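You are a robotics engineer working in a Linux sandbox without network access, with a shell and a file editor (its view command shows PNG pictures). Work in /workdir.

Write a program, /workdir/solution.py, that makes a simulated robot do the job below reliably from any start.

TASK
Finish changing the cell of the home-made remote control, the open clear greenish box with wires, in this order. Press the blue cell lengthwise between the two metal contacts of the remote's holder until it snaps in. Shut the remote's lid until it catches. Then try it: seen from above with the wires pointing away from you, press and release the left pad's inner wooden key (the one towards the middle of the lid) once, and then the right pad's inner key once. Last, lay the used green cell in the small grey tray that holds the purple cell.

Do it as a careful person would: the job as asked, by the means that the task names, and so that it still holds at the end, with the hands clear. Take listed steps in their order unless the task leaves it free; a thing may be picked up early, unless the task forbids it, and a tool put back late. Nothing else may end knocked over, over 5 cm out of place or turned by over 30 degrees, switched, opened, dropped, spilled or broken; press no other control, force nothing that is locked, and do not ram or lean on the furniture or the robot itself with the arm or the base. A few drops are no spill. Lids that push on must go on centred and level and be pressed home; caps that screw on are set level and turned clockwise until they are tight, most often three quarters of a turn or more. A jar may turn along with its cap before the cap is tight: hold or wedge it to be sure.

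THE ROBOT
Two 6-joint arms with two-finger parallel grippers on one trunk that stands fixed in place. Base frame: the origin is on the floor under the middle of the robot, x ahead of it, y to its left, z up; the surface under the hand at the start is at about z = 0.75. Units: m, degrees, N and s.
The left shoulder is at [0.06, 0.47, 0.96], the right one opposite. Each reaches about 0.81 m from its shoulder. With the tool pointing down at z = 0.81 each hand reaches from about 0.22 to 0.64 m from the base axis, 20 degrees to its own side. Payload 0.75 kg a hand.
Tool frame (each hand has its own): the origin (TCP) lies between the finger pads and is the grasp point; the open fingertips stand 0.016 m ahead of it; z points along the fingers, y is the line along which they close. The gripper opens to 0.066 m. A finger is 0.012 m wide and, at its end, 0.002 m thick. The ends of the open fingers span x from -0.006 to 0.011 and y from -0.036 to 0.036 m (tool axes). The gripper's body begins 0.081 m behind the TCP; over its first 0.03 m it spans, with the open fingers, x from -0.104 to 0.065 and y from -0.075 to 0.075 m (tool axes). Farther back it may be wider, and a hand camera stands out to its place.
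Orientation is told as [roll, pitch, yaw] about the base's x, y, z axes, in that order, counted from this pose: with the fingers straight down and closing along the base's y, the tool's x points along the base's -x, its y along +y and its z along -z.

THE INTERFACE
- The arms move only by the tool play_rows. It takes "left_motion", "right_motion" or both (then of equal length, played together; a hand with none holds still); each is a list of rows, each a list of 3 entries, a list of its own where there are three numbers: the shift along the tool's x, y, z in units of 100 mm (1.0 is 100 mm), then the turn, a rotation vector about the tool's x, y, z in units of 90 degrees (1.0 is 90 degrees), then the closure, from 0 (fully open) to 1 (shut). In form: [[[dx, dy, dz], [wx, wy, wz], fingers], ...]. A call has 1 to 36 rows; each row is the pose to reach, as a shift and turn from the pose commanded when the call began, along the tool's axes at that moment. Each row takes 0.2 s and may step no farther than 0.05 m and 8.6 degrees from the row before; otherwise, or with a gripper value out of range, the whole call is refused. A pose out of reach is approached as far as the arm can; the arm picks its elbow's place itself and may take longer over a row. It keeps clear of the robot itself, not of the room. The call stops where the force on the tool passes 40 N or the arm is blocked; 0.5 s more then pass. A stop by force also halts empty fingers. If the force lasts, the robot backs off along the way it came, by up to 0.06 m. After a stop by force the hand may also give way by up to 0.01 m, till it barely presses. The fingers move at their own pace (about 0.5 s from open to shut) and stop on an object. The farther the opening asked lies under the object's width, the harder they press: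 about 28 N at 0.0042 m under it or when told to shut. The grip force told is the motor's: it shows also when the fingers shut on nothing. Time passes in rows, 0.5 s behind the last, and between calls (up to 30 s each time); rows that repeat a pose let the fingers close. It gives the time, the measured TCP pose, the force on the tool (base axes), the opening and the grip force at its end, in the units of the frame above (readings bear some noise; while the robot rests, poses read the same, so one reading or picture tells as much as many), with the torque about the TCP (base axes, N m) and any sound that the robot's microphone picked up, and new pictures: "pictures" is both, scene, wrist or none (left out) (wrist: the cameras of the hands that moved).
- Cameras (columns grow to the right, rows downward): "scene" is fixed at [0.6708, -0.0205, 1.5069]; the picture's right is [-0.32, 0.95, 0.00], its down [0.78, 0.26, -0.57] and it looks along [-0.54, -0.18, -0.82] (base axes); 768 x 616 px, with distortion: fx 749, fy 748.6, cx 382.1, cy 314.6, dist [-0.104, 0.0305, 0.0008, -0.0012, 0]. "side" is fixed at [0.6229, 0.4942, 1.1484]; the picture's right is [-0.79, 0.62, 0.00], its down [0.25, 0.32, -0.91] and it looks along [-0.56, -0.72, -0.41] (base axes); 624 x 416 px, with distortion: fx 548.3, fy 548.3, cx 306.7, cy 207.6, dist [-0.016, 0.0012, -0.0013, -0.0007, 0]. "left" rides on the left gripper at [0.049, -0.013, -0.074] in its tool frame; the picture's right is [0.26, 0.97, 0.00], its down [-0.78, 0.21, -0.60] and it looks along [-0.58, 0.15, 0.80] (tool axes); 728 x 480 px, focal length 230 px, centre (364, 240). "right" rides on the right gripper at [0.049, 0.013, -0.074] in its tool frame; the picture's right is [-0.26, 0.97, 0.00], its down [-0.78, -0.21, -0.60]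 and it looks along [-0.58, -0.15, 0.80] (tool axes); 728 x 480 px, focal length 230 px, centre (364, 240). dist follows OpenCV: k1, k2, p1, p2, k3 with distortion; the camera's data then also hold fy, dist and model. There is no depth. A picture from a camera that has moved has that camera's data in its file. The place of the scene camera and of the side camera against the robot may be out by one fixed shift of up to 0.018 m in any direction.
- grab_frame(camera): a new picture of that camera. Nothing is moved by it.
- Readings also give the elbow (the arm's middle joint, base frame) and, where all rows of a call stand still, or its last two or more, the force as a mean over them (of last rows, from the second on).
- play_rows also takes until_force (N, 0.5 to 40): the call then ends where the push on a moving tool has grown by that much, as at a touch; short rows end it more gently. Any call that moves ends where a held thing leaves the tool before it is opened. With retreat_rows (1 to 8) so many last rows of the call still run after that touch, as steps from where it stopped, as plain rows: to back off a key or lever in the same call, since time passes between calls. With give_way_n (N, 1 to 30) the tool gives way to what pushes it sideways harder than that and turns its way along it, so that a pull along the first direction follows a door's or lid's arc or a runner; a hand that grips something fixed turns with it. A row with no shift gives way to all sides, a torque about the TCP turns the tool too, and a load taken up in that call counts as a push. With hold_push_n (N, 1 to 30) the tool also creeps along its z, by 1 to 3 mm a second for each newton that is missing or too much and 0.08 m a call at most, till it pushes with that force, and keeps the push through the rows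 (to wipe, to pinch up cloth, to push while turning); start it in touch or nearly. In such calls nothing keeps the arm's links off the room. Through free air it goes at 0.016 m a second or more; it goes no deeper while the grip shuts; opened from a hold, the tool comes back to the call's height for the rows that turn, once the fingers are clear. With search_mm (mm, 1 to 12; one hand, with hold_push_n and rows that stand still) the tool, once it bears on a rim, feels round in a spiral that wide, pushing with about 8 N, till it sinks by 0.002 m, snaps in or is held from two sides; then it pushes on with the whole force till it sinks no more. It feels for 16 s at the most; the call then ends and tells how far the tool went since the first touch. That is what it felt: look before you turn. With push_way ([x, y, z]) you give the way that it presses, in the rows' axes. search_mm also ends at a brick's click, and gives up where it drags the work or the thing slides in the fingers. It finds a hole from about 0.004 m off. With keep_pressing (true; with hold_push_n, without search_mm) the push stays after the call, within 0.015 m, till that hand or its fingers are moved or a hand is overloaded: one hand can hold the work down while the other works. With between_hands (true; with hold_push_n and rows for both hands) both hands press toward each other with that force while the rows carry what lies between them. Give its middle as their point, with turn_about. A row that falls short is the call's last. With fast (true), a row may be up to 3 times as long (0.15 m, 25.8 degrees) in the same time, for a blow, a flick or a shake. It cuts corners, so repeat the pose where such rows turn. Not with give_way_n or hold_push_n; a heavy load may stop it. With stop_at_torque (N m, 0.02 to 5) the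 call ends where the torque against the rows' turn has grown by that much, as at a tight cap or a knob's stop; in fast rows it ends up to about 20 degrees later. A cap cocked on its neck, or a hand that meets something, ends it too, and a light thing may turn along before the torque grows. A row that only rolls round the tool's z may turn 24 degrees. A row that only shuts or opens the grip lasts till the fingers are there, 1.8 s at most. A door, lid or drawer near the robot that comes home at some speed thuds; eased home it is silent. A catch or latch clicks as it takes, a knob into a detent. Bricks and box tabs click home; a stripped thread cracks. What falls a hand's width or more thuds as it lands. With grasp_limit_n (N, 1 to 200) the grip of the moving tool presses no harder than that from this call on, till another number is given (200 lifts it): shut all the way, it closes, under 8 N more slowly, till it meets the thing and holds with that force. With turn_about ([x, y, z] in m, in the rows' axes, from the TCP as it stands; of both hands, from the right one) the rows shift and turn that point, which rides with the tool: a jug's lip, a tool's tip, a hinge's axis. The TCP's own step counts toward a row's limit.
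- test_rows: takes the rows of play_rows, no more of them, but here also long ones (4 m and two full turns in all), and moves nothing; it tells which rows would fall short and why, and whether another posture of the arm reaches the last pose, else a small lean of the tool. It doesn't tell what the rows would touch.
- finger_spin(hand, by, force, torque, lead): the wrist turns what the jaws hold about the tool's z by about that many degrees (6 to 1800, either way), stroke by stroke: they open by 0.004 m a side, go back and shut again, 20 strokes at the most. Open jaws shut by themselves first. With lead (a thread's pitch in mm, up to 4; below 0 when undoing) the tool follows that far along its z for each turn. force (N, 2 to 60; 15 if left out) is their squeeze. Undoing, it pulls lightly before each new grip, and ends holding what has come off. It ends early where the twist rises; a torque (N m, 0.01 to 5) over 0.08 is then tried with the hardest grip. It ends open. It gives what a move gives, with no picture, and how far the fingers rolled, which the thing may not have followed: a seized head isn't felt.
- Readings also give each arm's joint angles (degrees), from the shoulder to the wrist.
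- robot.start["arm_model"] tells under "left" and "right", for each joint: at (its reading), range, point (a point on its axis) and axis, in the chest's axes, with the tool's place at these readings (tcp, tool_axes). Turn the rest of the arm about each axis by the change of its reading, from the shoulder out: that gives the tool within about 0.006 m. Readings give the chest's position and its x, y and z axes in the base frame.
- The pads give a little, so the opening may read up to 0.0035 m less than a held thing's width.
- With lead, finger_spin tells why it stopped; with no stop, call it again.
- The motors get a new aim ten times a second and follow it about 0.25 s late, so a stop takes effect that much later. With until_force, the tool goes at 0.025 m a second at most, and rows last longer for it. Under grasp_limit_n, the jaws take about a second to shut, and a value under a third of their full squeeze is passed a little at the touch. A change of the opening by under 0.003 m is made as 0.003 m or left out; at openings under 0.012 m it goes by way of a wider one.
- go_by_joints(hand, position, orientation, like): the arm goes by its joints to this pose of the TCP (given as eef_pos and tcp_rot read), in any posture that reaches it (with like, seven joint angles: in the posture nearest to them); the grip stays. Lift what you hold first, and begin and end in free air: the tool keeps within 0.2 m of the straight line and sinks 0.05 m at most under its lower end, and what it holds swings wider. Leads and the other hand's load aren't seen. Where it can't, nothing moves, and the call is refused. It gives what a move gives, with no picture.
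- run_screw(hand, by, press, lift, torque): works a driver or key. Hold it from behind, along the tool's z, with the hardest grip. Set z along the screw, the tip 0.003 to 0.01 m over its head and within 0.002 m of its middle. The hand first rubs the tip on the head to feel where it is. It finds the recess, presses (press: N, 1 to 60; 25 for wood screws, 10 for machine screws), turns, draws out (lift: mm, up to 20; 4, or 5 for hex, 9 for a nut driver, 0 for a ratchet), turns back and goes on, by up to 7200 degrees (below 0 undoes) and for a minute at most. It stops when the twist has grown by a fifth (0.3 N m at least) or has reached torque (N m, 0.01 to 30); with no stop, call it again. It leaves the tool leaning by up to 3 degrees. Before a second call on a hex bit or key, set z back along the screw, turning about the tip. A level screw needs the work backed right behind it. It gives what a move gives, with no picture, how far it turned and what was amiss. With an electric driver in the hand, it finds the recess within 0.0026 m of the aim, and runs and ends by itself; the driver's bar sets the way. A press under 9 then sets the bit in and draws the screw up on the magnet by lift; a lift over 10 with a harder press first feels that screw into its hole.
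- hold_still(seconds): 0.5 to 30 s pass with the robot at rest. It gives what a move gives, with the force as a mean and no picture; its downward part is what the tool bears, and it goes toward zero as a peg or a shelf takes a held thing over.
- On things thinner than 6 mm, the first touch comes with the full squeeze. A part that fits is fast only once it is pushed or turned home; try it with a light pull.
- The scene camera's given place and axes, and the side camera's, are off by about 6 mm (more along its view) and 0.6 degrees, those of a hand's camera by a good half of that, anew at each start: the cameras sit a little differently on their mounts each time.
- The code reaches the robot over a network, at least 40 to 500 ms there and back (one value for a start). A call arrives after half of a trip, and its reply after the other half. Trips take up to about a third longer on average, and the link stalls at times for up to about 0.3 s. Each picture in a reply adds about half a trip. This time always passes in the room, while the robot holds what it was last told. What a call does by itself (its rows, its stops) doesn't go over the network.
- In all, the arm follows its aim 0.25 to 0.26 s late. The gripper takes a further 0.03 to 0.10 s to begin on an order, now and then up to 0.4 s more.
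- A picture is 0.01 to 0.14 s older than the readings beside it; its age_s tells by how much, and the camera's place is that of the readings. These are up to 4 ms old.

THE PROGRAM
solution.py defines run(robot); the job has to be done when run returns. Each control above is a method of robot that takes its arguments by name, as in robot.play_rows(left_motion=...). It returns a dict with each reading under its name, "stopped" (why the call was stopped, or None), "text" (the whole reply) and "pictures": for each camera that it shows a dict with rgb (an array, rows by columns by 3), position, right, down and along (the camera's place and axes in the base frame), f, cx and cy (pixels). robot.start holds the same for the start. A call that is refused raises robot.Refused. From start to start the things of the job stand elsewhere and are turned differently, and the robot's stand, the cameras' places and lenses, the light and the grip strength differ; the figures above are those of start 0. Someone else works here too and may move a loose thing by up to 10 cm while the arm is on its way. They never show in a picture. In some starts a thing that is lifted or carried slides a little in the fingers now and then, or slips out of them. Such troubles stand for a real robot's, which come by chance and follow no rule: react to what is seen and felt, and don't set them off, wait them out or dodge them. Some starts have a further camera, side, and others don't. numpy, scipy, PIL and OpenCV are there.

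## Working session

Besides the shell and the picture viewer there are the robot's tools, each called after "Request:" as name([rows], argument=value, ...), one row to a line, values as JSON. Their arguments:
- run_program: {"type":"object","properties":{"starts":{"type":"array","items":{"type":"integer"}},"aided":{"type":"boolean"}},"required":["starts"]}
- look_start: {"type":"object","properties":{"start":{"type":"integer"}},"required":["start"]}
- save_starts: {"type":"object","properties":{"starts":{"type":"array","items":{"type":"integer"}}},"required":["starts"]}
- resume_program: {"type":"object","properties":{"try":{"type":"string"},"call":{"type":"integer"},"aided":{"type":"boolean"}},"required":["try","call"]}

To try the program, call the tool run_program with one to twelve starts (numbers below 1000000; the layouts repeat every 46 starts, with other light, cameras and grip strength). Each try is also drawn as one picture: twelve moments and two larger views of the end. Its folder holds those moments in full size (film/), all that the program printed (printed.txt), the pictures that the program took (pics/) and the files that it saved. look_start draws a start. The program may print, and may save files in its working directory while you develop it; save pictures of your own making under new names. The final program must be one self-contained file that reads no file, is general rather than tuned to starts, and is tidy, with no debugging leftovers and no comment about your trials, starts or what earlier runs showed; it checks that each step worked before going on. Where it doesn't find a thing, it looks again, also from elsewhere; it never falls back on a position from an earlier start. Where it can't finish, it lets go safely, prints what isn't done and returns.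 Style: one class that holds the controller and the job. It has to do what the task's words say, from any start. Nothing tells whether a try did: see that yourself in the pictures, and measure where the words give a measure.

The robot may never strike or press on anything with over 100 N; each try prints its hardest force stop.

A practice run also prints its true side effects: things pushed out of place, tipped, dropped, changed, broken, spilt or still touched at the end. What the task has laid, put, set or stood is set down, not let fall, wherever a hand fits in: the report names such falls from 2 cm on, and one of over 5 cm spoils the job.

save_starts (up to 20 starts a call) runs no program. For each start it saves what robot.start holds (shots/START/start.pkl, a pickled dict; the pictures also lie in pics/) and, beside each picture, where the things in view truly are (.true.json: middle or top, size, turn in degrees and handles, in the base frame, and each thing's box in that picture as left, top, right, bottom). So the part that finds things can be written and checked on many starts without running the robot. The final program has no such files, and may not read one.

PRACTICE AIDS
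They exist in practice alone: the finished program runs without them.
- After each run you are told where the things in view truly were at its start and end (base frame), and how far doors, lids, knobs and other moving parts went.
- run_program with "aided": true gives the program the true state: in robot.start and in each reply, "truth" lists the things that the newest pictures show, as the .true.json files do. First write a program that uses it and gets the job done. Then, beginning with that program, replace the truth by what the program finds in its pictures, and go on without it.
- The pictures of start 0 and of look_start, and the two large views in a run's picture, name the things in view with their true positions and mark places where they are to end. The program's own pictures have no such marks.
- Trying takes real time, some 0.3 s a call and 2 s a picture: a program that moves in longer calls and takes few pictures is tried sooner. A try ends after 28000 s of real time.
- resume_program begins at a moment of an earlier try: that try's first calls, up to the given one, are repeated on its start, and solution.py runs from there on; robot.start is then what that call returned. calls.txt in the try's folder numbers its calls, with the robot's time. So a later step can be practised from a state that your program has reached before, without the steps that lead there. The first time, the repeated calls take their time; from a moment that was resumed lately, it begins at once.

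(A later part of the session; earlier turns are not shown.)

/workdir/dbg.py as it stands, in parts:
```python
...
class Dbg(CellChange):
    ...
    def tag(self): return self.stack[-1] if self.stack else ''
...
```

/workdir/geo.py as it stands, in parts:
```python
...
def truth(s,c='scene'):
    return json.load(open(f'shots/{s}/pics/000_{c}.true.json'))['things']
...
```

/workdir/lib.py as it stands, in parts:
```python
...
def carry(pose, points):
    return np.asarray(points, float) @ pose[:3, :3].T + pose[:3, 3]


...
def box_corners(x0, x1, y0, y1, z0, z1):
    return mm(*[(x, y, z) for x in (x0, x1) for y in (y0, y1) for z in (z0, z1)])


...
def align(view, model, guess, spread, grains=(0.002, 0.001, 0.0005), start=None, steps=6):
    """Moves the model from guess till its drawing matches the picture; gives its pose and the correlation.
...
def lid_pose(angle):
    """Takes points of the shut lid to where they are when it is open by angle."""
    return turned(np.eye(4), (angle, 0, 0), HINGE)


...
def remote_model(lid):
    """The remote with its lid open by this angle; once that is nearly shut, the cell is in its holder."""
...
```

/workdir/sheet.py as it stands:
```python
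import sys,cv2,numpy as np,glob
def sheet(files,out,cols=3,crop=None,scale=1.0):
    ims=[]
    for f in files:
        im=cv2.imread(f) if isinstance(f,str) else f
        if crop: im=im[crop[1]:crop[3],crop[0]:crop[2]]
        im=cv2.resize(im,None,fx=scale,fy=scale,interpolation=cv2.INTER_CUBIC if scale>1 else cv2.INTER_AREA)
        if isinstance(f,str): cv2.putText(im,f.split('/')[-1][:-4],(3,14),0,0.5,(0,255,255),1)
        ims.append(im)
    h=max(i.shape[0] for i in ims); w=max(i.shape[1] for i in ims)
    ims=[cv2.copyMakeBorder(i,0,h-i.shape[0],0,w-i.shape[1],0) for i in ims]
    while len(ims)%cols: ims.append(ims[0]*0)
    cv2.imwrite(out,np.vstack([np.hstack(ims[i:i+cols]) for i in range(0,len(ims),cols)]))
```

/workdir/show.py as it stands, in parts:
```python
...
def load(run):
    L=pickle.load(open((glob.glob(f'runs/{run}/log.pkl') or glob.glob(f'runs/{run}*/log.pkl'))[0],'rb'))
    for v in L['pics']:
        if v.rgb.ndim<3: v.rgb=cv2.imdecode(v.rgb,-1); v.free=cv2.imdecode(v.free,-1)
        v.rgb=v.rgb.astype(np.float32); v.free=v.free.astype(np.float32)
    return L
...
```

```bash
cd /workdir && grep -n "raise_lid" runs/071_start193/log.txt | head; awk '/raise_lid/{f=1} f' runs/071_start193/log.txt | cut -c1-200 | head -90
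```

```text
169:raise_lid left t=329/389
raise_lid left t=329/389
   82 left remote [0.62] 0.1s d[-0.1 -0.9 -0.5] tip[ 19.7 -54.9 107.5] lid 125 rc [464 -18] 106
   83 left remote [0.59] 0.1s d[-0.9 -0.1  0.2] tip[  9.5 -63.5  78.2] lid 125 rc [464 -18] 106
   84 left remote [0.51, 0.62] 1.0s d[-1.7  0.4 -0.4] tip[  0.4 -70.9  48.3] lid 125 rc [464 -18] 106
     move left 339.9 3 err [ 1.9  1.5 -1.9] str 0.971 lean 23
  !! 343.7 stopped in row 4 (left hand): the held thing left the tool; the commanded pose is now the measured one {'stopped in row 4 (left hand)': 'the held thing left the tool; the commanded pose is 
  !! 344.5 stopped (left hand): the held thing left the tool; the commanded pose is now the measured one {'stopped (left hand)': 'the held thing left the tool; the commanded pose is now the measured o
     move left 346.2 3 err [ 2.4 -4.2  9.2] str 0.967 lean 21
     move left 347.9 4 err [ 2.8 -4.4 11. ] str 0.961 lean 21
     move left 351.3 4 err [ 1.8 -2.2 10.4] str 0.946 lean 22
swing_lid left t=351/416
   85 left remote [0.07, 0.68] 1.1s d[  2.3 -11.6  -1.6] tip[ 13.9 -28.9 111.7] lid 85 rc [463 -29] 108
     move left 353.9 2 err [ 1.7  1.3 22. ] str 0.961 lean 30
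     move left 356.4 7 err [ 4.3 -5.1 21.7] str 0.961 lean 28
     move left 360.7 15 err [ 2.1 -2.  12. ] str 0.960 lean 22
   86 left remote [0.59] 0.1s d[-1.2  1.   0. ] tip[ -2.1 -33.5  86.7] lid 80 rc [463 -29] 108
     move left 364.2 10 err [ 2.3 -1.4 11.4] str 0.960 lean 19
   87 left remote [0.5, 0.52] 1.2s d[ 3.8  0.1 -1.6] tip[-1.2 -3.1 76.3] lid 70 rc [466 -28] 107
     move left 369.2 12 err [ 4.5 -3.5 15.2] str 0.961 lean 17
   88 left remote [0.49, 0.57] 1.2s d[-0.3  0.  -0.3] tip[-4.6 15.3 52.8] lid 70 rc [466 -28] 107
press_lid left 10 t=369/431
     move left 372.0 1 err [ 2.3 -3.3  9.8] str 0.961 lean 18
     move left 373.3 1 err [ 5.  -3.9 12.5] str 0.960 lean 17
   89 left remote [0.51, 0.59] 1.2s d[-0.8  0.6  1.5] tip[-8.3 25.5 70.3] lid 70 rc [466 -28] 107
     move left 376.7 4 err [ 2.9 -4.2 17.2] str 0.968 lean 16
   90 left remote [0.52, 0.59] 1.2s d[-0.7  0.7  0.3] tip[-8.9 25.5 59.2] lid 70 rc [466 -28] 107
     move left 379.6 1 err [ 2.5 -2.4  9. ] str 0.961 lean 18
   91 left remote [0.52, 0.59] 1.3s d[0.2 0.3 0.3] tip[-5.3 25.7 69.6] lid 70 rc [466 -28] 107
     move left 383.1 4 err [ 4.6 -2.6 18. ] str 0.965 lean 17
   92 left remote [0.52, 0.59] 1.3s d[-0.5 -0.3  0. ] tip[-7.2 23.4 60.8] lid 70 rc [466 -28] 107
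     move left 386.0 1 err [ 3.2 -1.8 10.9] str 0.961 lean 18
   93 left remote [0.51, 0.58] 1.2s d[0.3 0.3 0.2] tip[-5.4 24.9 72. ] lid 70 rc [466 -28] 107
     move left 389.4 4 err [ 3.9 -4.6 13.8] str 0.965 lean 17
   94 left remote [0.52, 0.59] 1.2s d[-0.3  0.  -0.4] tip[-8.7 24.6 57.4] lid 70 rc [466 -28] 107
     move left 392.3 1 err [ 1.5 -1.4  8.7] str 0.961 lean 18
   95 left remote [0.52, 0.59] 1.2s d[ 0.3 -0.1  0.2] tip[-4.2 26.4 69.2] lid 70 rc [466 -28] 107
     move left 395.7 4 err [ 4.6 -3.1 14.9] str 0.963 lean 17
   96 left remote [0.51, 0.59] 1.2s d[-0.3 -0.3 -0.1] tip[-7.6 23.4 58.3] lid 70 rc [466 -28] 107
     move left 398.5 1 err [ 2.  -2.4  8.7] str 0.961 lean 18
   97 left remote [0.51, 0.59] 1.1s d[0.3 0.3 0.1] tip[-5.3 26.1 69.7] lid 70 rc [466 -28] 107
     move left 401.8 4 err [ 5.2 -3.6 16.5] str 0.965 lean 17
   98 left remote [0.52, 0.6] 1.2s d[-0.  -0.1 -0.3] tip[-8.4 23.4 59.6] lid 70 rc [466 -28] 107
SETBACK 401.8 RuntimeError('the hand did not settle at the remote')
recover t=402/462
     move left 405.2 4 err [ 1.2 -0.3 10.3] str 0.952 lean 19
inspect remote t=405/463
     move left 409.1 13 err [-0.3  0.9  5.5] str 0.566 lean 0
   99 right remote [0.52, 0.57] 1.2s d[ 3.4  2.3 -2.5] tip[-17.8   5.2 102.5] lid 70 rc [466 -28] 107
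press_lid right 10 t=414/470
   100 right remote [0.51, 0.56] 1.2s d[-0.2  1.2  0.6] tip[ 2.9 26.6 60.1] lid 70 rc [466 -28] 107
   101 right remote [0.49, 0.53] 1.2s d[-0.2  0.2 -0. ] tip[ 3.3 24.1 42.8] lid 70 rc [466 -28] 107
   102 right remote [0.48, 0.52] 1.4s d[0.  0.2 0. ] tip[ 3.5 25.6 32. ] lid 70 rc [466 -28] 107
   push 10 '' 0 lean 0
press_lid right 16 t=429/487
     move right 430.6 3 err [-1.5 -0.9 -7. ] str 0.954 lean 3
     move right 431.7 1 err [-0.3 -0.6 -3.5] str 0.953 lean 3
   103 right remote [0.51, 0.56] 1.2s d[-0.2 -0.4  0.1] tip[ 2.8 25.4 57.2] lid 70 rc [466 -28] 107
   104 right remote [0.5, 0.55] 1.3s d[-0.1  0.2 -0.3] tip[ 2.7 24.7 43.3] lid 70 rc [466 -28] 107
   105 right remote [0.48, 0.52] 1.2s d[0.  0.1 0.3] tip[ 1.7 25.4 29.7] lid 70 rc [466 -28] 107
   push 16 '' 0 lean 0
press_lid right 22 t=443/503
     move right 444.6 2 err [ 2.  -0.  -2.4] str 0.959 lean 3
   106 right remote [0.52, 0.57] 1.2s d[-0.2 -0.4 -0.3] tip[ 4.7 22.7 59.4] lid 70 rc [466 -28] 107
   107 right remote [0.49, 0.54] 1.2s d[0.1 0.2 0.3] tip[ 3.7 25.6 40.9] lid 70 rc [466 -28] 107
   108 right remote [0.49, 0.53] 1.2s d[-0.1  0.  -0.1] tip[ 2.7 25.3 32. ] lid 70 rc [466 -28] 107
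   push 22 '' 0 lean 0
SETBACK 457.7 RuntimeError('the lid did not catch')
recover t=458/519
     move right 459.9 6 err [ 2.7  1.9 -0. ] str 0.948 lean 6
inspect remote t=460/520
     move right 461.0 1 err [ 3.5 -1.4 -0.3] str 0.947 lean 8
   109 right remote [0.55, 0.58] 1.2s d[ 0.2 -0.8 -1.2] tip[-19.1  -2.6 104.5] lid 70 rc [466 -28] 107
press_lid right 10 t=461/523
   110 right remote [0.52, 0.57] 1.3s d[0.3 0.7 0.9] tip[ 2.8 25.9 57.9] lid 70 rc [466 -28] 107
     move right 467.0 2 err [-0.1  3.9  0.9] str 0.960 lean 1
   111 right remote [0.5, 0.55] 1.3s d[-0.6  0.1  0.3] tip[ 5.9 24.2 43. ] lid 70 rc [466 -28] 107
   112 right remote [0.49, 0.54] 1.2s d[ 0.2  0.1 -0. ] tip[ 3.8 26.  31.3] lid 70 rc [466 -28] 107
   push 10 '' 0 lean 0
press_lid right 16 t=476/538
   113 right remote [0.51, 0.56] 1.2s d[-0.  -0.5 -0.1] tip[ 5.5 24.2 60.9] lid 70 rc [466 -28] 107
   114 right remote [0.5, 0.54] 1.3s d[-0.1  0.2 -0.2] tip[ 2.5 24.3 42.5] lid 70 rc [466 -28] 107
   115 right remote [0.49, 0.55] 1.2s d[0.2 0.1 0.3] tip[ 2.3 24.2 32.4] lid 70 rc [466 -28] 107
   push 16 '' 0 lean 0
press_lid right 22 t=490/554
     move right 492.7 1 err [-1.6  2.8  0.5] str 0.953 lean 3
   116 right remote [0.51, 0.56] 1.3s d[ 0.1 -0.1 -0.3] tip[ 6.6 25.7 61.5] lid 70 rc [466 -28] 107
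   117 right remote [0.5, 0.54] 1.3s d[-0.2  0.4  0.1] tip[ 4.4 24.6 42.1] lid 70 rc [466 -28] 107
   118 right remote [0.48, 0.53] 1.2s d[-0.1 -0.2 -0. ] tip[ 2.1 23.  29.7] lid 70 rc [466 -28] 107
   119 right remote [0.49, 0.54] 1.3s d[-0.3 -0.1  0.2] tip[ 2.8 25.  30. ] lid 70 rc [466 -28] 107
   push 22 '' 0 lean 0
```

```bash
cd /workdir && cat src/37_models.py src/38_models.py; grep -n "stopped" runs/071_start193/log.txt | cut -c1-400
```

```text
# ---------------------------------------------------------------- the remote and the tray (mm)
# The remote's x axis points to the right and its y axis towards the wires; z counts from its underside.
# A box is (x0, x1, y0, y1, z0, z1, top colour, side colour), a wire is (width, colour, points).

FLOOR, WALL, RIM, SWITCH = (143, 154, 158), (82, 87, 70), (157, 163, 138), (49, 50, 55)
SWITCH_SIDE, PLUNGER, WOOD, WOOD_SIDE = (36, 30, 24), (214, 67, 48), (191, 175, 127), (63, 55, 33)
FOIL, FOIL_SIDE, RED, TEAL = (187, 187, 196), (67, 62, 51), (176, 84, 74), (41, 84, 111)
VIOLET, DARK, KNUCKLE, RIM_SHADE = (86, 59, 97), (56, 60, 64), (179, 183, 163), (116, 122, 94)

BOX_PARTS = parts_of([
    (-50.1, 48.4, -37.5, 33.3, 0, 0.6, WALL, None), (-47.6, 46.2, -35.4, 31, 0, 1, FLOOR, None),
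    (-49.2, -47.8, -36.7, 32.7, 2, 14, RIM_SHADE, WALL), (46, 47.6, -36.6, 32.6, 2, 14, RIM_SHADE, WALL),
    (-49.1, 47.5, -36.7, -35.5, 2, 14, RIM_SHADE, WALL), (-49, 47.5, 31.4, 33.4, 2, 14, RIM_SHADE, WALL),
    (-41.1, -28.7, -10.6, -4.8, 2, 11.6, SWITCH, SWITCH_SIDE), (-21.4, -15.7, -3.9, 8.5, 2, 10.9, SWITCH, SWITCH_SIDE),
    (-47.3, -41.5, 3, 15.5, 2, 12, SWITCH, SWITCH_SIDE), (-35.9, -23.2, 15.6, 21.9, 2, 11.8, SWITCH, SWITCH_SIDE),
    (25.4, 38.1, -10, -4.6, 2, 11.5, SWITCH, SWITCH_SIDE), (19.3, 25.4, 2.7, 15.3, 2, 11.8, SWITCH, SWITCH_SIDE),
    (40.2, 46, -2.7, 9.8, 2, 11.3, SWITCH, SWITCH_SIDE), (31.3, 44.3, 17.1, 23.1, 2, 10.3, SWITCH, SWITCH_SIDE),
    (-30.6, 31.4, -14.5, -12.3, 2, 10, WOOD, WOOD_SIDE), (-30.5, 31.3, -32, -29.7, 2, 10.3, WOOD, WOOD_SIDE),
    (-32.4, -32, -28.7, -13.3, 2, 10.4, WOOD, WOOD_SIDE), (-31.4, -25.5, -29.9, -15.1, 2, 12, FOIL, FOIL_SIDE),
    (25.8, 32.1, -28.9, -13.8, 2, 11.8, FOIL, FOIL_SIDE), (-29.1, -14.8, -38.7, -37.1, 0, 13.5, KNUCKLE, None),
    (-9.9, -5.8, -39.7, -37.2, 0, 13.2, KNUCKLE, None), (1.1, 5.3, -39.7, -37.1, 0, 13.2, KNUCKLE, None),
    (13.1, 27.2, -38.7, -37.1, 0, 13.5, KNUCKLE, None), (-40.6, -30.3, 4.3, 13.5, 0, 4, DARK, None),
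    (30.6, 39.6, 2.1, 14.9, 0, 5.4, DARK, None), (-2.3, 7.2, 33.4, 36.3, 0, 11.3, KNUCKLE, None),
    (33, 35.7, -8.9, -5.6, 0, 13.5, PLUNGER, None), (41.9, 45.2, 4.7, 7.2, 0, 12.6, PLUNGER, None),
    (20.7, 24.2, 5.1, 7.9, 0, 12.8, PLUNGER, None), (34.1, 36.8, 18.8, 22.1, 0, 12.7, PLUNGER, None),
    (-33.9, -31, -9.4, -5.9, 0, 13.2, PLUNGER, None), (-20.3, -16.9, 3.5, 6.4, 0, 12.9, PLUNGER, None),
    (-46.7, -43.5, 5.2, 8.1, 0, 12.9, PLUNGER, None), (-33.3, -30.7, 17.8, 21, 0, 12.7, PLUNGER, None),
], [
    (1.9, TEAL, [(-32.3, -25.5, 6.2), (-38.3, -29.1, 9.5), (-44.8, -26.8, 11.8), (-44.4, -19.9, 14.8), (-34.3, -14.1, 16.1),
     (-20.4, -10, 16), (-16, 0, 15.6), (-11.3, 5, 15.9), (6.6, 9, 14.7), (19.8, 10.3, 13.5)]),
    (1.8, RED, [(-28.9, 3.6, 5.8), (-21.3, -6.2, 11.3), (-5.9, -10.3, 13.8), (7.5, -6.8, 12.8), (19.5, -4.8, 13.2), (26.5, -7.6,
     11.8)]),
    (2.3, DARK, [(-0.7, 33, 8.1), (-1.5, 20.6, 6.9), (-8.7, 13.5, 4.4), (-30.6, 13.1, 4.8)]),
    (0.8, RED, [(-0.6, 33.2, 9.6), (-2.3, 21.4, 7.9), (-9.1, 13.4, 7.8), (-23.5, 13, 9.2)]),
    (1.1, VIOLET, [(-2.2, 33.9, 9), (-3.2, 21.7, 8.5), (-8.7, 13.8, 11.4), (-23.6, 13.3, 10.5)]),
    (2.7, DARK, [(3.4, 33, 8.3), (2.5, 17.6, 7.6), (9.4, 12, 8.1), (22.4, 11.5, 11.2), (34.5, 8.6, 11.6)]),
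    (1.3, RED, [(3.1, 32.7, 9.6), (1.8, 17.7, 9.3), (9, 11.8, 9.3), (21.9, 11.2, 13.9), (34.3, 8.3, 14.3)]),
    (1.3, VIOLET, [(1.1, 33.4, 11), (0.3, 17.5, 9.4), (8.6, 10.6, 10.1)]),
    (1.3, VIOLET, [(20.6, 9.4, 15.2), (35.2, 7.5, 13.8)]),
    (2, RED, [(-35, 19.9, 14.1), (-34.3, 9.9, 14.3), (-34.6, 1.2, 14.6), (-37.8, -4.3, 14.6)]),
    (1.4, RED, [(-32.2, 16.9, 12.4), (-31.7, 7.7, 14.5), (-36.8, 7.8, 13.2)]),
    (2, RED, [(31.8, -6.5, 13.5), (36.9, 0.2, 15.5), (35.5, 8.2, 16.3), (33, 15.9, 13.2)]),
    (1.5, RED, [(32.8, 15.8, 13.8), (27.9, 18.6, 13.4), (16.9, 17.4, 11.3), (11.4, 18.2, 6.6)]),
    (1.6, RED, [(12.3, 12.3, 12.4), (19.1, 14.8, 14.3), (20.9, 24.5, 14.4), (27.3, 30.4, 11.2)]),
    (0.9, VIOLET, [(10.5, 19.5, 4.8), (15.8, 21.5, 7), (31.5, 19.8, 10.7)]),
    (1.9, VIOLET, [(-40.2, 21.1, 5.3), (-46, 23.2, 9.1), (-45.5, 29, 13.3), (-37.8, 30.3, 12.4), (-34.8, 24.7, 8.4)]),
    (0.2, DARK, [(10.5, 7.3, 4.3), (21.1, -1.1, 3.4), (33.4, 1.9, 3.4)]),
    (1.7, RED, [(36.5, 14.1, 10.5), (40.3, 7.3, 13.8), (37.5, 4.1, 12.8)]),
    (0.4, RIM, rim_of(-49.4, 47.9, -36.9, 32.6, 13.9)),
    (1.2, RIM, rim_of(-48.2, 46.7, -35.7, 31.4, 13.8)),
])
KEY, LID_EDGE, LID_HAZE, BLUE = (210, 176, 124), (160, 162, 140), (94, 94, 72), (35, 96, 190)
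KEYS = ((-24, -13.4, -4.2, 14), (17.4, 27, -2.1, 15), (-40.7, -23.3, 13.8, 24.7), (26.8, 43.7, 15.4, 25.2),
        (-40.8, -23.9, -12.8, -2.7), (26.1, 42.1, -12.2, -2.8), (-52.1, -41.5, -1, 14.4), (43.1, 52.6, -2.6, 14.4))
LID_PARTS = parts_of([(*key, 24, 24.6, KEY, None) for key in KEYS], [
    (0.7, LID_EDGE, rim_of(-49.2, 47.3, -37.1, 32.9, 19.3)), (0.6, LID_EDGE, rim_of(-45.9, 47.3, -33.7, 29.8, 19.9)),
    *[(0.7, LID_EDGE, [(x, -35, 20), (x, 31.5, 20)]) for x in (-16.2, -13.4, 16.3)]])
CELL_PARTS = parts_of([], [(11.6, BLUE, [(-23.9, -22.3, 10.4), (22.7, -22.3, 10.4)])])

TRAY_RIM, TRAY_WALL, TRAY_FLOOR = (153, 163, 166), (76, 81, 85), (116, 125, 126)
PURPLE, PRINT, PURPLE_AT = (140, 92, 195), (199, 181, 220), mm(0, 24.5, 11.2)
TRAYS = [model_of(  # the purple cell may lie anywhere along its slot
    box_corners(-46, 46, -41, 41, 0, 14),
    parts_of([(-41.7, 41.7, -37.8, 37.8, 0, 2.6, TRAY_WALL, None), (-38, 38, -26.8, 26.8, 0, 2.9, TRAY_FLOOR, None)],
             [*[(2.7, TRAY_RIM, [(-37.2, y, 7.7), (37.2, y, 7.7)]) for y in (-11.3, 11.3)],
              (12.8, PURPLE, [(x - 22.8, 24.5, 11.2), (x + 21.7, 24.5, 11.2)])]),
    parts_of([], [(2.5, TRAY_RIM, rim_of(-40.5, 40.5, -35.6, 35.6, 13, 9.3)),
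                  *[(1.9, PRINT, [(x - 14.6, y, 15.5), (x + 15.4, y, 15.5)]) for y in (22.7, 28)]])) for x in (0, -10, 10)]

HINGE, SEAT, CATCH = mm(0, -37.7, 14), mm(0.2, -22.2, 9), mm(2, 26, 20)
INNER_KEYS = {'left': mm(-18.2, 5, 20), 'right': mm(21.7, 6.5, 20)}
# Shifts from the left pad's inner key to bare places on the lid; they are mirrored for the right pad.
BRACES = [mm(x, y, 0) for x, y in ((-9, -28), (1, -29), (11, -25), (19, -17), (22, -7), (21, 1), (20, 10), (16, 18), (11, 21))]
LID_OPEN, LID_AJAR = np.radians(121), 1.0
LID_DEPTH, LID_THICKNESS, LID_SHADOW = mm(70.7, 6, 98)
TIP_FLOOR, LAID_HEIGHT, GUIDED_HEIGHT, DIP = 0.0118, 0.0152, 0.0205, np.radians(13)

# The ridges that no lead may cross; the point that a lead bends round; how far inside its crossings it is pinched, as a
# share of their spread; the fingers' height and widest gap for that; and the places to leave it, one for each try.
CLEARINGS = {
    'remote': SimpleNamespace(
        ridges=[mm((x, y, 14), (to_x, to_y, 14)) for x, y, to_x, to_y in (
            (-48.7, -34, -48.7, 30), (-46, 32, -8, 32), (10, 32, 45, 32), (47.3, 30, 47.3, -34))],
        source=mm(0, -15, 14), inward=0.3, least_spread=0.015, height=0.0142, gap=0.062,
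        asides=mm((60, 95, 14), (75, 80, 14), (45, 110, 14))),
    'tray': SimpleNamespace(
        ridges=[mm((-21, y, 8), (21, y, 8)) for y in (-11.3, 11.3)],
        source=mm(0, 0, 8), inward=0, least_spread=0, height=0.01, gap=0.025,
        asides=mm((80, 0, 8), (90, -20, 8), (90, 20, 8)))}

# Where a cell is brought: its places, the heights above them at which the hand looks again, how far it keeps from the
# lid while it is high, how near it has to come, how low the fingers may go, and how far they open.
BERTHS = {
    'remote': SimpleNamespace(
        places=[rigid(SEAT + mm(0, 0, 12))], lifts=mm(22, 12, 5, 0), lead=mm(0, 20, 0),
        tolerance=mm(2, 1.6, 1.4), floor=0.012, gap=0.019),
    'tray': SimpleNamespace(
        places=[rigid(mm(0, -0.5, 12), (0, 0, yaw)) for yaw in (0, np.pi)], lifts=mm(28, 14, 0), lead=0,
        tolerance=mm(5, 2.5, 3), floor=0, gap=0.019)}


def on_holder(cell):
    """Whether a cell (remote's frame) lies so that it can be pressed home."""
    return abs(cell[0, 0]) > 0.94 and all(np.abs(cell[:3, 3] - SEAT) < mm(5, 4, 13))


def is_seated(cell):
    return on_holder(cell) and abs(cell[2, 0]) < 0.08 and cell[2, 3] < SEAT[2] + 0.0013


def leads_over(view, place, ridges):
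    """Points where a lead lies across these pale ridges of a thing; it shows as a dark or coloured gap in them."""
    gaps, lines = [], [np.linspace(a, b, int(norm(b - a) / 0.0005)) for a, b in ridges]
    for points in lines:
        across = np.outer(mm(-0.8, -0.4, 0, 0.4, 0.8), np.cross((0, 0, 1), unit(points[-1] - points[0])))
        pixels = project(view, carry(inv(view.pose) @ place, points[:, None] + across))
        pale = uniform_filter1d(sample(view.rgb[..., :2].min(2), pixels).max(1), 5)
        gaps.append(np.c_[points, pale][sample(view.free, pixels).min(1) > 0.99])
    gaps = np.vstack(gaps)
    return gaps[gaps[:, 3] < 0.52 * np.median(gaps[:, 3]), :3]


def lid_pose(angle):
    """Takes points of the shut lid to where they are when it is open by angle."""
    return turned(np.eye(4), (angle, 0, 0), HINGE)


def lid_point(angle, radius, out):
    """A point between the two pads, so far from the hinge and so far out from the lid's underside."""
    return carry(lid_pose(angle), HINGE + (CATCH[0], radius, out))


def remote_model(lid):
    """The remote with its lid open by this angle; once that is nearly shut, the cell is in its holder."""
    hull, layers = box_corners(-51, 49.5, -40, 35, 0, 14), [BOX_PARTS]
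    if lid < LID_AJAR:
        hull = np.vstack([hull, carry(lid_pose(lid), box_corners(-53, 53, -6, 28, 26, 27))])
        layers = [(*BOX_PARTS[:2], 0.6 * BOX_PARTS[2] + 0.4 * np.array(LID_HAZE)), CELL_PARTS]
    return model_of(hull, *layers, (carry(lid_pose(lid), LID_PARTS[0]), *LID_PARTS[1:]))


174:  !! 343.7 stopped in row 4 (left hand): the held thing left the tool; the commanded pose is now the measured one {'stopped in row 4 (left hand)': 'the held thing left the tool; the commanded pose is now the measured one'}
175:  !! 344.5 stopped (left hand): the held thing left the tool; the commanded pose is now the measured one {'stopped (left hand)': 'the held thing left the tool; the commanded pose is now the measured one'}
```

```bash
cd /workdir && grep -l "stopped (\(left\|right\) hand)" runs/0[4-7]*/log.txt | head -20; cat src/35_align.py
```

```text
runs/071_start193/log.txt
# ---------------------------------------------------------------- drawn models and their match with a picture

TABLE_COLOUR = (58, 58, 56)


def parts_of(boxes, wires):
    """The corners (m), widths (m) and colours of boxes and wires given in mm, from the bottom up."""
    parts = []
    for x0, x1, y0, y1, z0, z1, top, side in boxes:
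        ring = [(x0, y0), (x1, y0), (x1, y1), (x0, y1)]
        parts.append((z1, [(x, y, z1) for x, y in ring], 0, top))
        for a, b in zip(ring, ring[1:] + ring[:1]) if side else ():
            parts.append((z0 + 0.01 * z1, [(*a, z0), (*b, z0), (*b, z1), (*a, z1)], 0, side))
    for width, colour, points in wires:
        points = np.array(points, float).reshape(-1, 3)
        for _ in range(2):
            a, b = points[:-1], points[1:]
            inner = np.stack([0.75 * a + 0.25 * b, 0.25 * a + 0.75 * b], 1).reshape(-1, 3)[1:-1]
            points = np.vstack([points[:1], inner, points[-1:]])
            parts.append(((a[2] + b[2] + width) / 2, [a, b, b, a], width, colour))
            if width > 1.9:
                parts.append(((a[2] + b[2] - width) / 2, [a, b, b, a], width + 1, np.multiply(colour, 0.45)))
    _, corners, widths, colours = zip(*sorted(parts, key=lambda part: part[0]))
    return mm(*corners), mm(*widths), np.array(colours, float)


def rim_of(x0, x1, y0, y1, z, corner=4):
    """The points of a wire round a rectangle."""
    ring = np.array([(x1, y0), (x1, y1), (x0, y1), (x0, y0)], float)
    points = [point + corner * unit(other - point) for k, point in enumerate(ring) for other in (ring[k - 1], point, ring[k - 3])]
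    return [(x, y, z) for x, y in [((x0 + x1) / 2, y0), *points, ((x0 + x1) / 2, y0)]]


def box_corners(x0, x1, y0, y1, z0, z1):
    return mm(*[(x, y, z) for x in (x0, x1) for y in (y0, y1) for z in (z0, z1)])


def model_of(hull, *layers):
    """A model to paint layer over layer, and to compare inside the outline of hull."""
    corners, widths, colours = (np.concatenate(column) for column in zip(*layers))
    return SimpleNamespace(hull=hull, corners=corners, widths=widths, paints=np.c_[colours, corners[..., 2].mean(1)].tolist())


def draw(view, model, place, window, fine=3):
    """Colours, heights and mask of the model at place (camera frame) in a window of the picture."""
    def spots(points):
        return np.clip(((project(view, points) - window.origin) * window.scale + 0.5) * fine - 0.5, -2e4, 2e4)

    corners = carry(place, model.corners)
    along = corners[:, 1] - corners[:, 0]
    across = unit(np.cross(along, corners[:, 0])) * model.widths[:, None] / 2
    along = unit(along) * model.widths[:, None] / 8
    corners += across[:, None] * [[1], [1], [-1], [-1]] + along[:, None] * [[-1], [1], [1], [-1]]
    canvas = np.empty((window.size[1] * fine, window.size[0] * fine, 4), np.float32)
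    canvas[:] = (*TABLE_COLOUR, 0)
    for quad, paint in zip(np.rint(spots(corners) * 16).astype(np.int32), model.paints):
        cv2.fillConvexPoly(canvas, quad, paint, 8, 4)
    canvas = cv2.resize(canvas, window.size, interpolation=cv2.INTER_AREA)
    mask = np.zeros(canvas.shape[:2], np.float32)
    cv2.fillConvexPoly(mask, cv2.convexHull(np.rint(spots(carry(place, model.hull)) / fine).astype(np.int32)), 1)
    return canvas[..., :3], canvas[..., 3], mask


def features(rgb):
    """Brightness and two colour contrasts, all but free of the light's strength."""
    total = rgb.sum(-1) + 60
    red, green, blue = np.moveaxis(rgb, -1, 0)
    return np.stack([0.5 * np.log(total), 4 * (red - green) / total, 2 * (red + green - 2 * blue) / total], -1).astype(np.float32)


def detail(image, mask, sigma=0.9):
    """The band of detail of an image inside a mask."""
    fine, coarse = (blur(image * mask[..., None], s) / (blur(mask, s)[..., None] + 1e-3) for s in (sigma, 4 * sigma))
    return fine - coarse


def window_of(view, model, place, grain):
    """The part of the picture round the model, resampled to about grain metres a pixel."""
    hull = carry(place, model.hull)
    if hull[:, 2].min() < 0.02:
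        return None
    scale = min(1.0, hull[:, 2].mean() / view.focal[0] / grain)
    pixels = project(view, hull)
    origin = np.maximum(pixels.min(0) - 6 / scale, 0).round()
    size = tuple(int(n) for n in (np.minimum(pixels.max(0) + 6 / scale, view.rgb.shape[1::-1]) - origin) * scale)
    if min(size) < 12:
        return None
    warp = np.array([[1 / scale, 0, origin[0]], [0, 1 / scale, origin[1]]])
    rgb, free = (cv2.warpAffine(image, warp, size, flags=cv2.INTER_LINEAR | cv2.WARP_INVERSE_MAP)
                 for image in (view.rgb if scale > 0.9 else blur(view.rgb, 0.45 / scale), view.free))
    return SimpleNamespace(origin=origin, size=size, scale=scale, rgb=rgb, free=(free > 0.99).astype(np.float32))


def align(view, model, guess, spread, grains=(0.002, 0.001, 0.0005), start=None, steps=6):
    """Moves the model from guess till its drawing matches the picture; gives its pose and the correlation.

    spread tells how far the guess may be off, along and about the model's axes.
    """
    expected = inv(view.pose) @ guess
    place = expected if start is None else inv(view.pose) @ start
    stiffness = 1 / np.asarray(spread) ** 2
    score = 0.0
    for grain in grains:
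        window = window_of(view, model, place, grain)
        if window is None:
            return guess, 0.0
        real = features(window.rgb)
        rays = rays_of(view, np.stack(np.meshgrid(*map(np.arange, window.size)), -1) / window.scale + window.origin)
        for _ in range(steps):
            rgb, height, mask = draw(view, model, place, window)
            mask *= window.free
            use = mask > 0
            if use.sum() < 100:
                return guess, 0.0
            made, seen = detail(features(blur(rgb, 0.6)), mask), detail(real, mask)[use]
            made *= np.sqrt((seen ** 2).sum(0) / ((made[use] ** 2).sum(0) + 1e-9)).clip(0.4, 1.5)
            gx, gy = (np.gradient(made, axis=axis)[use] for axis in (1, 0))
            made, ray = made[use], rays[use]
            depth = (cv2.dilate(height, np.ones((3, 3)))[use] + place[:3, 2] @ place[:3, 3]) / (ray @ place[:3, 2])
            slope = np.stack([gx, gy, -gx * ray[:, :1] - gy * ray[:, 1:2]], -1) @ place[:3, :3]
            slope *= (view.focal[0] * window.scale / depth)[:, None, None]
            jacobian = np.concatenate([slope, np.cross(carry(inv(place), ray * depth[:, None])[:, None], slope)], -1)
            miss = ((made - seen) ** 2).sum(1)
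            weight = cv2.erode(mask, np.ones((3, 3)))[use] / (1 + miss / (4 * np.median(miss) + 1e-9)) / (12 * miss.mean() + 1e-9)
            weighted = (jacobian * weight[:, None, None]).reshape(-1, 6).T
            offset = inv(place) @ expected
            step = np.linalg.solve(weighted @ jacobian.reshape(-1, 6) + np.diag(stiffness),
                                   weighted @ (made - seen).ravel() + stiffness * np.r_[offset[:3, 3], rotvec(offset)])
            place = place @ rigid(1.3 * step[:3], 1.3 * step[3:])
            score = float((made * seen).sum() / (norm(made) * norm(seen) + 1e-9))
            if max(norm(step[:3]), 0.04 * norm(step[3:])) < grain / 25:
                break
    return view.pose @ place, score


def flattened(view, level, grain):
    """A level grid over the work area, with the picture's colour at each point and whether it is in sight."""
    grid = np.stack(np.meshgrid(*(np.arange(*span, grain) for span in WORK_AREA), level, indexing='ij'), -1)[:, :, 0]
    points = carry(inv(view.pose), grid)
    pixels = project(view, points)
    free = (sample(view.free, pixels) > 0.99) & (points[..., 2] > 0.4 * norm(points, axis=-1))
    rgb = cv2.remap(blur(view.rgb, 1.0), pixels.astype(np.float32), None, cv2.INTER_LINEAR, borderMode=cv2.BORDER_REPLICATE)
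    return grid, rgb, free.astype(np.float32)


def bare_table(view, level):
    """Points of the work area, whether each is in sight, and whether it shows anything but the bare table."""
    grid, rgb, free = flattened(view, level, 0.003)
    ground = cv2.medianBlur(rgb.astype(np.uint8), 41).astype(np.float32)
    contrast = features(rgb) - features(ground)
    taken = (contrast[..., 0] > 0.12) | (norm(contrast[..., 1:], axis=-1) > 0.15) | (ground.mean(2) > 1.8 * np.median(ground))
    return grid.reshape(-1, 3), free.ravel() > 0, taken.ravel()


def candidates(view, model, count=5, grain=0.003):
    """Likely poses of a model that lies on the table: its top view is turned and laid over the flattened picture."""
    grid, rgb, free = flattened(view, TABLE + 0.008, grain)
    flat = detail(features(rgb), free) * free[..., None]
    half = int(norm(model.hull[:, :2], axis=1).max() / grain)
    above = SimpleNamespace(focal=np.full(2, 1 / grain), centre=np.full(2, half), dist=None)
    window = SimpleNamespace(origin=0, scale=1, size=(2 * half + 1,) * 2)
    best, yaws = np.zeros(free.shape, np.float32), np.zeros(free.shape)
    for yaw in np.radians(np.arange(0, 360, 8)):
        rgb, _, mask = draw(above, model, inv(frame((0, 0, 1.008), (0, 0, -1), (0, 1, 0))) @ rigid(turn=(0, 0, yaw)), window)
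        top = detail(features(rgb), mask) * mask[..., None]
        match = sum(cv2.filter2D(flat[..., k], -1, top[..., k], borderType=cv2.BORDER_CONSTANT) for k in range(3)) / norm(top)
        energy = cv2.filter2D((flat ** 2).sum(-1), -1, mask, borderType=cv2.BORDER_CONSTANT)
        match /= np.sqrt(np.maximum(energy, 0) + 0.1 * norm(top) ** 2)
        yaws[match > best] = yaw
        best = np.maximum(best, match)
    peaks = np.argwhere((best == cv2.dilate(best, np.ones((7, 7)))) & (best > 0.1))
    peaks = sorted(peaks, key=lambda peak: -best[tuple(peak)])[:count]
    return [rigid((*grid[i, j, :2], TABLE), (0, 0, yaws[i, j])) for i, j in peaks]


def search(view, model, guesses, rated):
    """The model's best pose anywhere in the picture; rated(pose, correlation) gives the pose with its score."""
    spread = [0.02] * 3 + [0.1] * 3
    rough = [rated(*align(view, model, guess, spread, (0.004, 0.002))) for guess in [*guesses, *candidates(view, model)]]
    found = [rated(*align(view, model, pose, spread, (0.002, 0.001))) for pose, _ in sorted(rough, key=lambda one: -one[1])[:2]]
    return max(found, key=lambda one: one[1], default=(None, 0.0))
```

```bash
cd /workdir && cat show.py; cat ed.py; ls *.py | tr '\n' ' '
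```

```text
from lib import *
import pickle,sys,glob
from sheet import sheet
np.set_printoptions(precision=1,suppress=True,linewidth=200)
def load(run):
    L=pickle.load(open((glob.glob(f'runs/{run}/log.pkl') or glob.glob(f'runs/{run}*/log.pkl'))[0],'rb'))
    for v in L['pics']:
        if v.rgb.ndim<3: v.rgb=cv2.imdecode(v.rgb,-1); v.free=cv2.imdecode(v.free,-1)
        v.rgb=v.rgb.astype(np.float32); v.free=v.free.astype(np.float32)
    return L
def pic(v,crop=None,k=2,cell=True,pts=None):
    x0,y0,x1,y1=crop or (0,0,*v.rgb.shape[1::-1]); x0=max(x0,0); y0=max(y0,0)
    im=cv2.resize(np.ascontiguousarray(v.rgb[y0:y1,x0:x1,::-1]).astype(np.uint8),None,fx=k,fy=k,interpolation=cv2.INTER_CUBIC)
    P=[]
    if cell:
        for C in [c for n,c in getattr(v,'found',{}).items() if n in HUES]+([v.tool@v.inhand] if hasattr(v,'inhand') else []): P+=list(cell_outline(v,inv(v.pose)@C)[0])
        for n,T in getattr(v,'found',{}).items():
            if n not in HUES: P+=list(project(v,carry(inv(v.pose)@T,mm(*rim_of(-49.4,47.9,-36.9,32.6,14)) if n=='remote' else mm(*rim_of(-42,42,-37,37,14)))))
    if pts is not None: P+=list(project(v,carry(inv(v.pose),pts)))
    for p in P:
        ok=sample(v.free,p[None])[0]>.99
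        cv2.circle(im,tuple(((p-[x0,y0]+.5)*k-.5).round().astype(int).tolist()),1,(0,255,255) if ok else (0,0,255),-1)
    cv2.putText(im,f'{v.n} {v.tag}',(3,14),0,.5,(255,255,255),1)
    return im
if __name__=='__main__':
    P=load(sys.argv[1])['pics']; ns=[int(a) for a in sys.argv[2:]]
    sheet([pic(P[n],(130,40,600,400) if P[n].cam in HANDS else None,1.1 if P[n].cam in HANDS else .66) for n in ns],'v/a.png',min(3,len(ns)))
def sub(path,old,new,count=1):
    s=open('/workdir/'+path).read(); assert s.count(old)>=1,(path,old[:60]); assert count!=1 or s.count(old)==1,('many',old[:60]); open('/workdir/'+path,'w').write(s.replace(old,new))
def between(path,a,b,new):
    s=open('/workdir/'+path).read(); i=s.index(a); j=s.index(b,i+1) if b else len(s); open('/workdir/'+path,'w').write(s[:i]+new+s[j:])
arm.py ba.py base.py c1.py c2.py c3.py c4.py c5.py c6.py dbg.py dep.py e3.py e4.py e5.py e9.py ed.py fing2.py flags.py geo.py ins.py l1.py l2.py l3.py lg.py lib.py m0.py m1.py mkmodels.py nf.py pa.py q1.py q2.py red.py refine.py refine2.py res.py rlid.py rtray.py s1.py s10.py s11.py s2.py s3.py s4.py s5.py s6.py s7.py s8.py s9.py sheet.py show.py solution.py t1.py t10.py t2.py t3.py t4.py t5.py t6.py t7.py t8.py t9.py top.py tr1.py tr2.py views.py vis.py x1.py x10.py x11.py x12.py x13.py x14.py x15.py x16.py x17.py x18.py x19.py x2.py x20.py x21.py x22.py x23.py x24.py x25.py x3.py x9.py 
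```

```bash
cd /workdir && cat > l4.py <<'E'
from show import *
ANG=np.radians([0,20,40,60,80,100,121])
def scores(v,P,common):
    out=[]
    for a in ANG:
        m=remote_model(a)
        if common: m.hull=np.vstack([carry(lid_pose(b),box_corners(-53,53,-40,35,14,26)) for b in ANG]+[box_corners(-51,49.5,-40,35,0,14)])
        out.append(align(v,m,P,[0.003]*3+[0.02]*3,(0.002,0.001))[1])
    return np.array(out)
for run in sys.argv[1:]:
    L=load(run); last=None;k=0
    for v in L['pics']:
        if v.tag=='inspect' and 'remote' in v.found or (v.tag=='swing_lid' and 'remote' in v.found):
            t=v.truth.get('remote control lid',{}).get('now',-1)
            if last==(round(t),v.cam) : continue
            last=(round(t),v.cam)
            a,b=scores(v,v.found['remote'],0),scores(v,v.found['remote'],1)
            print(run,v.n,v.tag[:5],v.cam[0],'%4.0f'%t,(a*100).round().astype(int),int(np.degrees(ANG[a.argmax()]).round()),(b*100).round().astype(int),int(np.degrees(ANG[b.argmax()]).round()))
E
python l4.py 071_start193 071_start206 071_start215 071_start99 071_start104 053_start114 054_start101
```

```text
071_start193 5 inspe l  120 [46 43 53 82 83 83 83] 121 [41 39 49 71 66 64 74] 121
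071_start193 11 inspe l  121 [48 52 57 85 86 86 86] 121 [44 46 52 77 73 72 82] 121
071_start193 38 inspe l  122 [48 51 55 85 86 86 86] 121 [43 45 50 75 71 70 79] 121
071_start193 44 inspe r  123 [48 54 60 86 86 86 86] 121 [40 45 50 72 67 65 74] 121
071_start193 75 inspe r  125 [54 52 52 61 61 61 61] 80 [48 46 47 54 51 50 56] 121
071_start193 81 inspe l  125 [58 58 54 62 64 64 64] 121 [55 55 50 56 56 54 60] 121
071_start193 85 swing l   85 [56 57 57 61 63 63 63] 121 [53 54 53 55 55 54 54] 80
071_start193 86 swing l   80 [58 55 48 54 59 59 59] 121 [55 51 45 50 57 50 51] 80
071_start193 87 swing l   70 [56 59 58 61 61 61 61] 80 [55 56 55 58 54 52 52] 60
071_start193 99 inspe r   70 [57 55 56 59 62 62 62] 80 [53 50 50 52 51 51 51] 0
071_start193 130 inspe r   69 [59 55 57 61 63 63 63] 121 [54 51 52 54 52 52 52] 0
071_start206 7 inspe r  122 [33 50 52 73 73 73 73] 80 [30 45 49 59 61 65 71] 121
071_start206 14 inspe r  125 [42 46 61 83 83 83 83] 121 [37 40 53 69 65 66 76] 121
071_start206 51 swing r  100 [61 61 61 65 71 71 71] 80 [56 55 55 58 62 65 57] 100
071_start206 52 swing r   76 [48 49 51 67 73 73 73] 80 [43 42 45 59 62 59 58] 80
071_start206 53 swing r   46 [38 43 63 44 47 47 47] 40 [36 40 57 40 38 38 37] 40
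071_start206 54 swing r   16 [46 81 44 43 43 43 43] 20 [45 66 36 32 30 30 31] 20
071_start215 5 inspe r  121 [36 39 38 62 62 62 62] 80 [33 36 36 57 54 53 61] 121
071_start215 13 inspe r  124 [46 53 51 84 87 87 87] 80 [42 49 48 76 75 73 80] 121
071_start215 41 inspe r  125 [64 61 62 70 72 72 72] 121 [61 58 59 63 64 61 68] 121
071_start215 45 swing r   93 [63 60 62 68 74 74 74] 121 [58 56 57 61 66 64 61] 80
071_start215 46 swing r   76 [59 57 54 65 73 73 73] 121 [55 53 51 58 65 61 61] 80
071_start215 47 swing r   47 [45 51 70 46 50 50 50] 40 [43 48 58 42 39 38 38] 40
071_start215 48 swing r   19 [44 82 35 38 38 38 38] 20 [45 63 34 26 24 24 25] 20
071_start99 5 inspe l  120 [49 50 55 85 86 86 86] 121 [43 44 48 73 70 69 79] 121
071_start99 42 inspe l  123 [67 68 67 70 73 73 73] 80 [63 63 63 64 62 61 69] 121
071_start99 46 swing l   89 [66 70 68 73 75 75 75] 80 [61 65 63 67 67 64 63] 60
071_start99 47 swing l   75 [63 62 59 70 75 75 75] 121 [60 59 56 65 71 66 65] 80
071_start99 48 swing l   45 [44 52 53 63 63 63 63] 121 [43 51 50 62 56 56 55] 60
071_start99 49 swing l   14 [41 69 49 35 35 35 35] 20 [40 57 46 25 25 26 27] 20
071_start104 5 inspe r  120 [48 49 46 78 84 84 84] 100 [38 38 35 59 66 64 72] 121
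071_start104 39 inspe r  122 [67 66 63 62 70 71 71] 121 [64 62 58 55 63 61 63] 0
071_start104 43 swing r   89 [69 69 66 56 68 70 70] 100 [64 64 60 47 59 56 55] 20
071_start104 44 swing r   74 [53 55 48 48 61 56 56] 80 [44 43 37 41 50 44 41] 80
071_start104 45 swing r   46 [49 47 78 34 40 40 40] 40 [42 40 74 27 31 27 26] 40
071_start104 46 swing r   18 [54 75 36 36 45 45 45] 20 [50 65 29 26 24 23 25] 20
053_start114 8 inspe r  122 [33 51 53 74 74 74 74] 80 [30 45 49 60 64 64 73] 121
053_start114 14 inspe r  124 [35 44 56 75 75 75 75] 60 [31 39 51 62 61 66 72] 121
053_start114 32 inspe r  125 [47 44 43 80 83 83 83] 100 [37 35 34 59 57 56 69] 121
054_start101 5 inspe l  120 [46 45 50 82 83 83 83] 121 [41 40 46 70 66 65 74] 121
054_start101 19 inspe l  121 [48 51 57 85 86 86 86] 100 [44 46 52 78 73 72 82] 121
054_start101 46 inspe r  124 [54 52 52 62 62 62 62] 60 [48 46 46 55 51 50 58] 121
054_start101 62 swing l   64 [56 60 57 63 63 63 63] 121 [54 57 53 59 54 55 55] 60
054_start101 64 swing l   45 [37 46 47 59 59 59 59] 60 [37 46 45 58 53 53 53] 60
054_start101 65 swing l   16 [32 69 43 34 34 34 33] 20 [28 48 34 21 22 22 22] 20
054_start101 74 inspe r    6 [60 26 31 24 26 26 26] 0 [51 22 22 18 17 17 18] 0
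```

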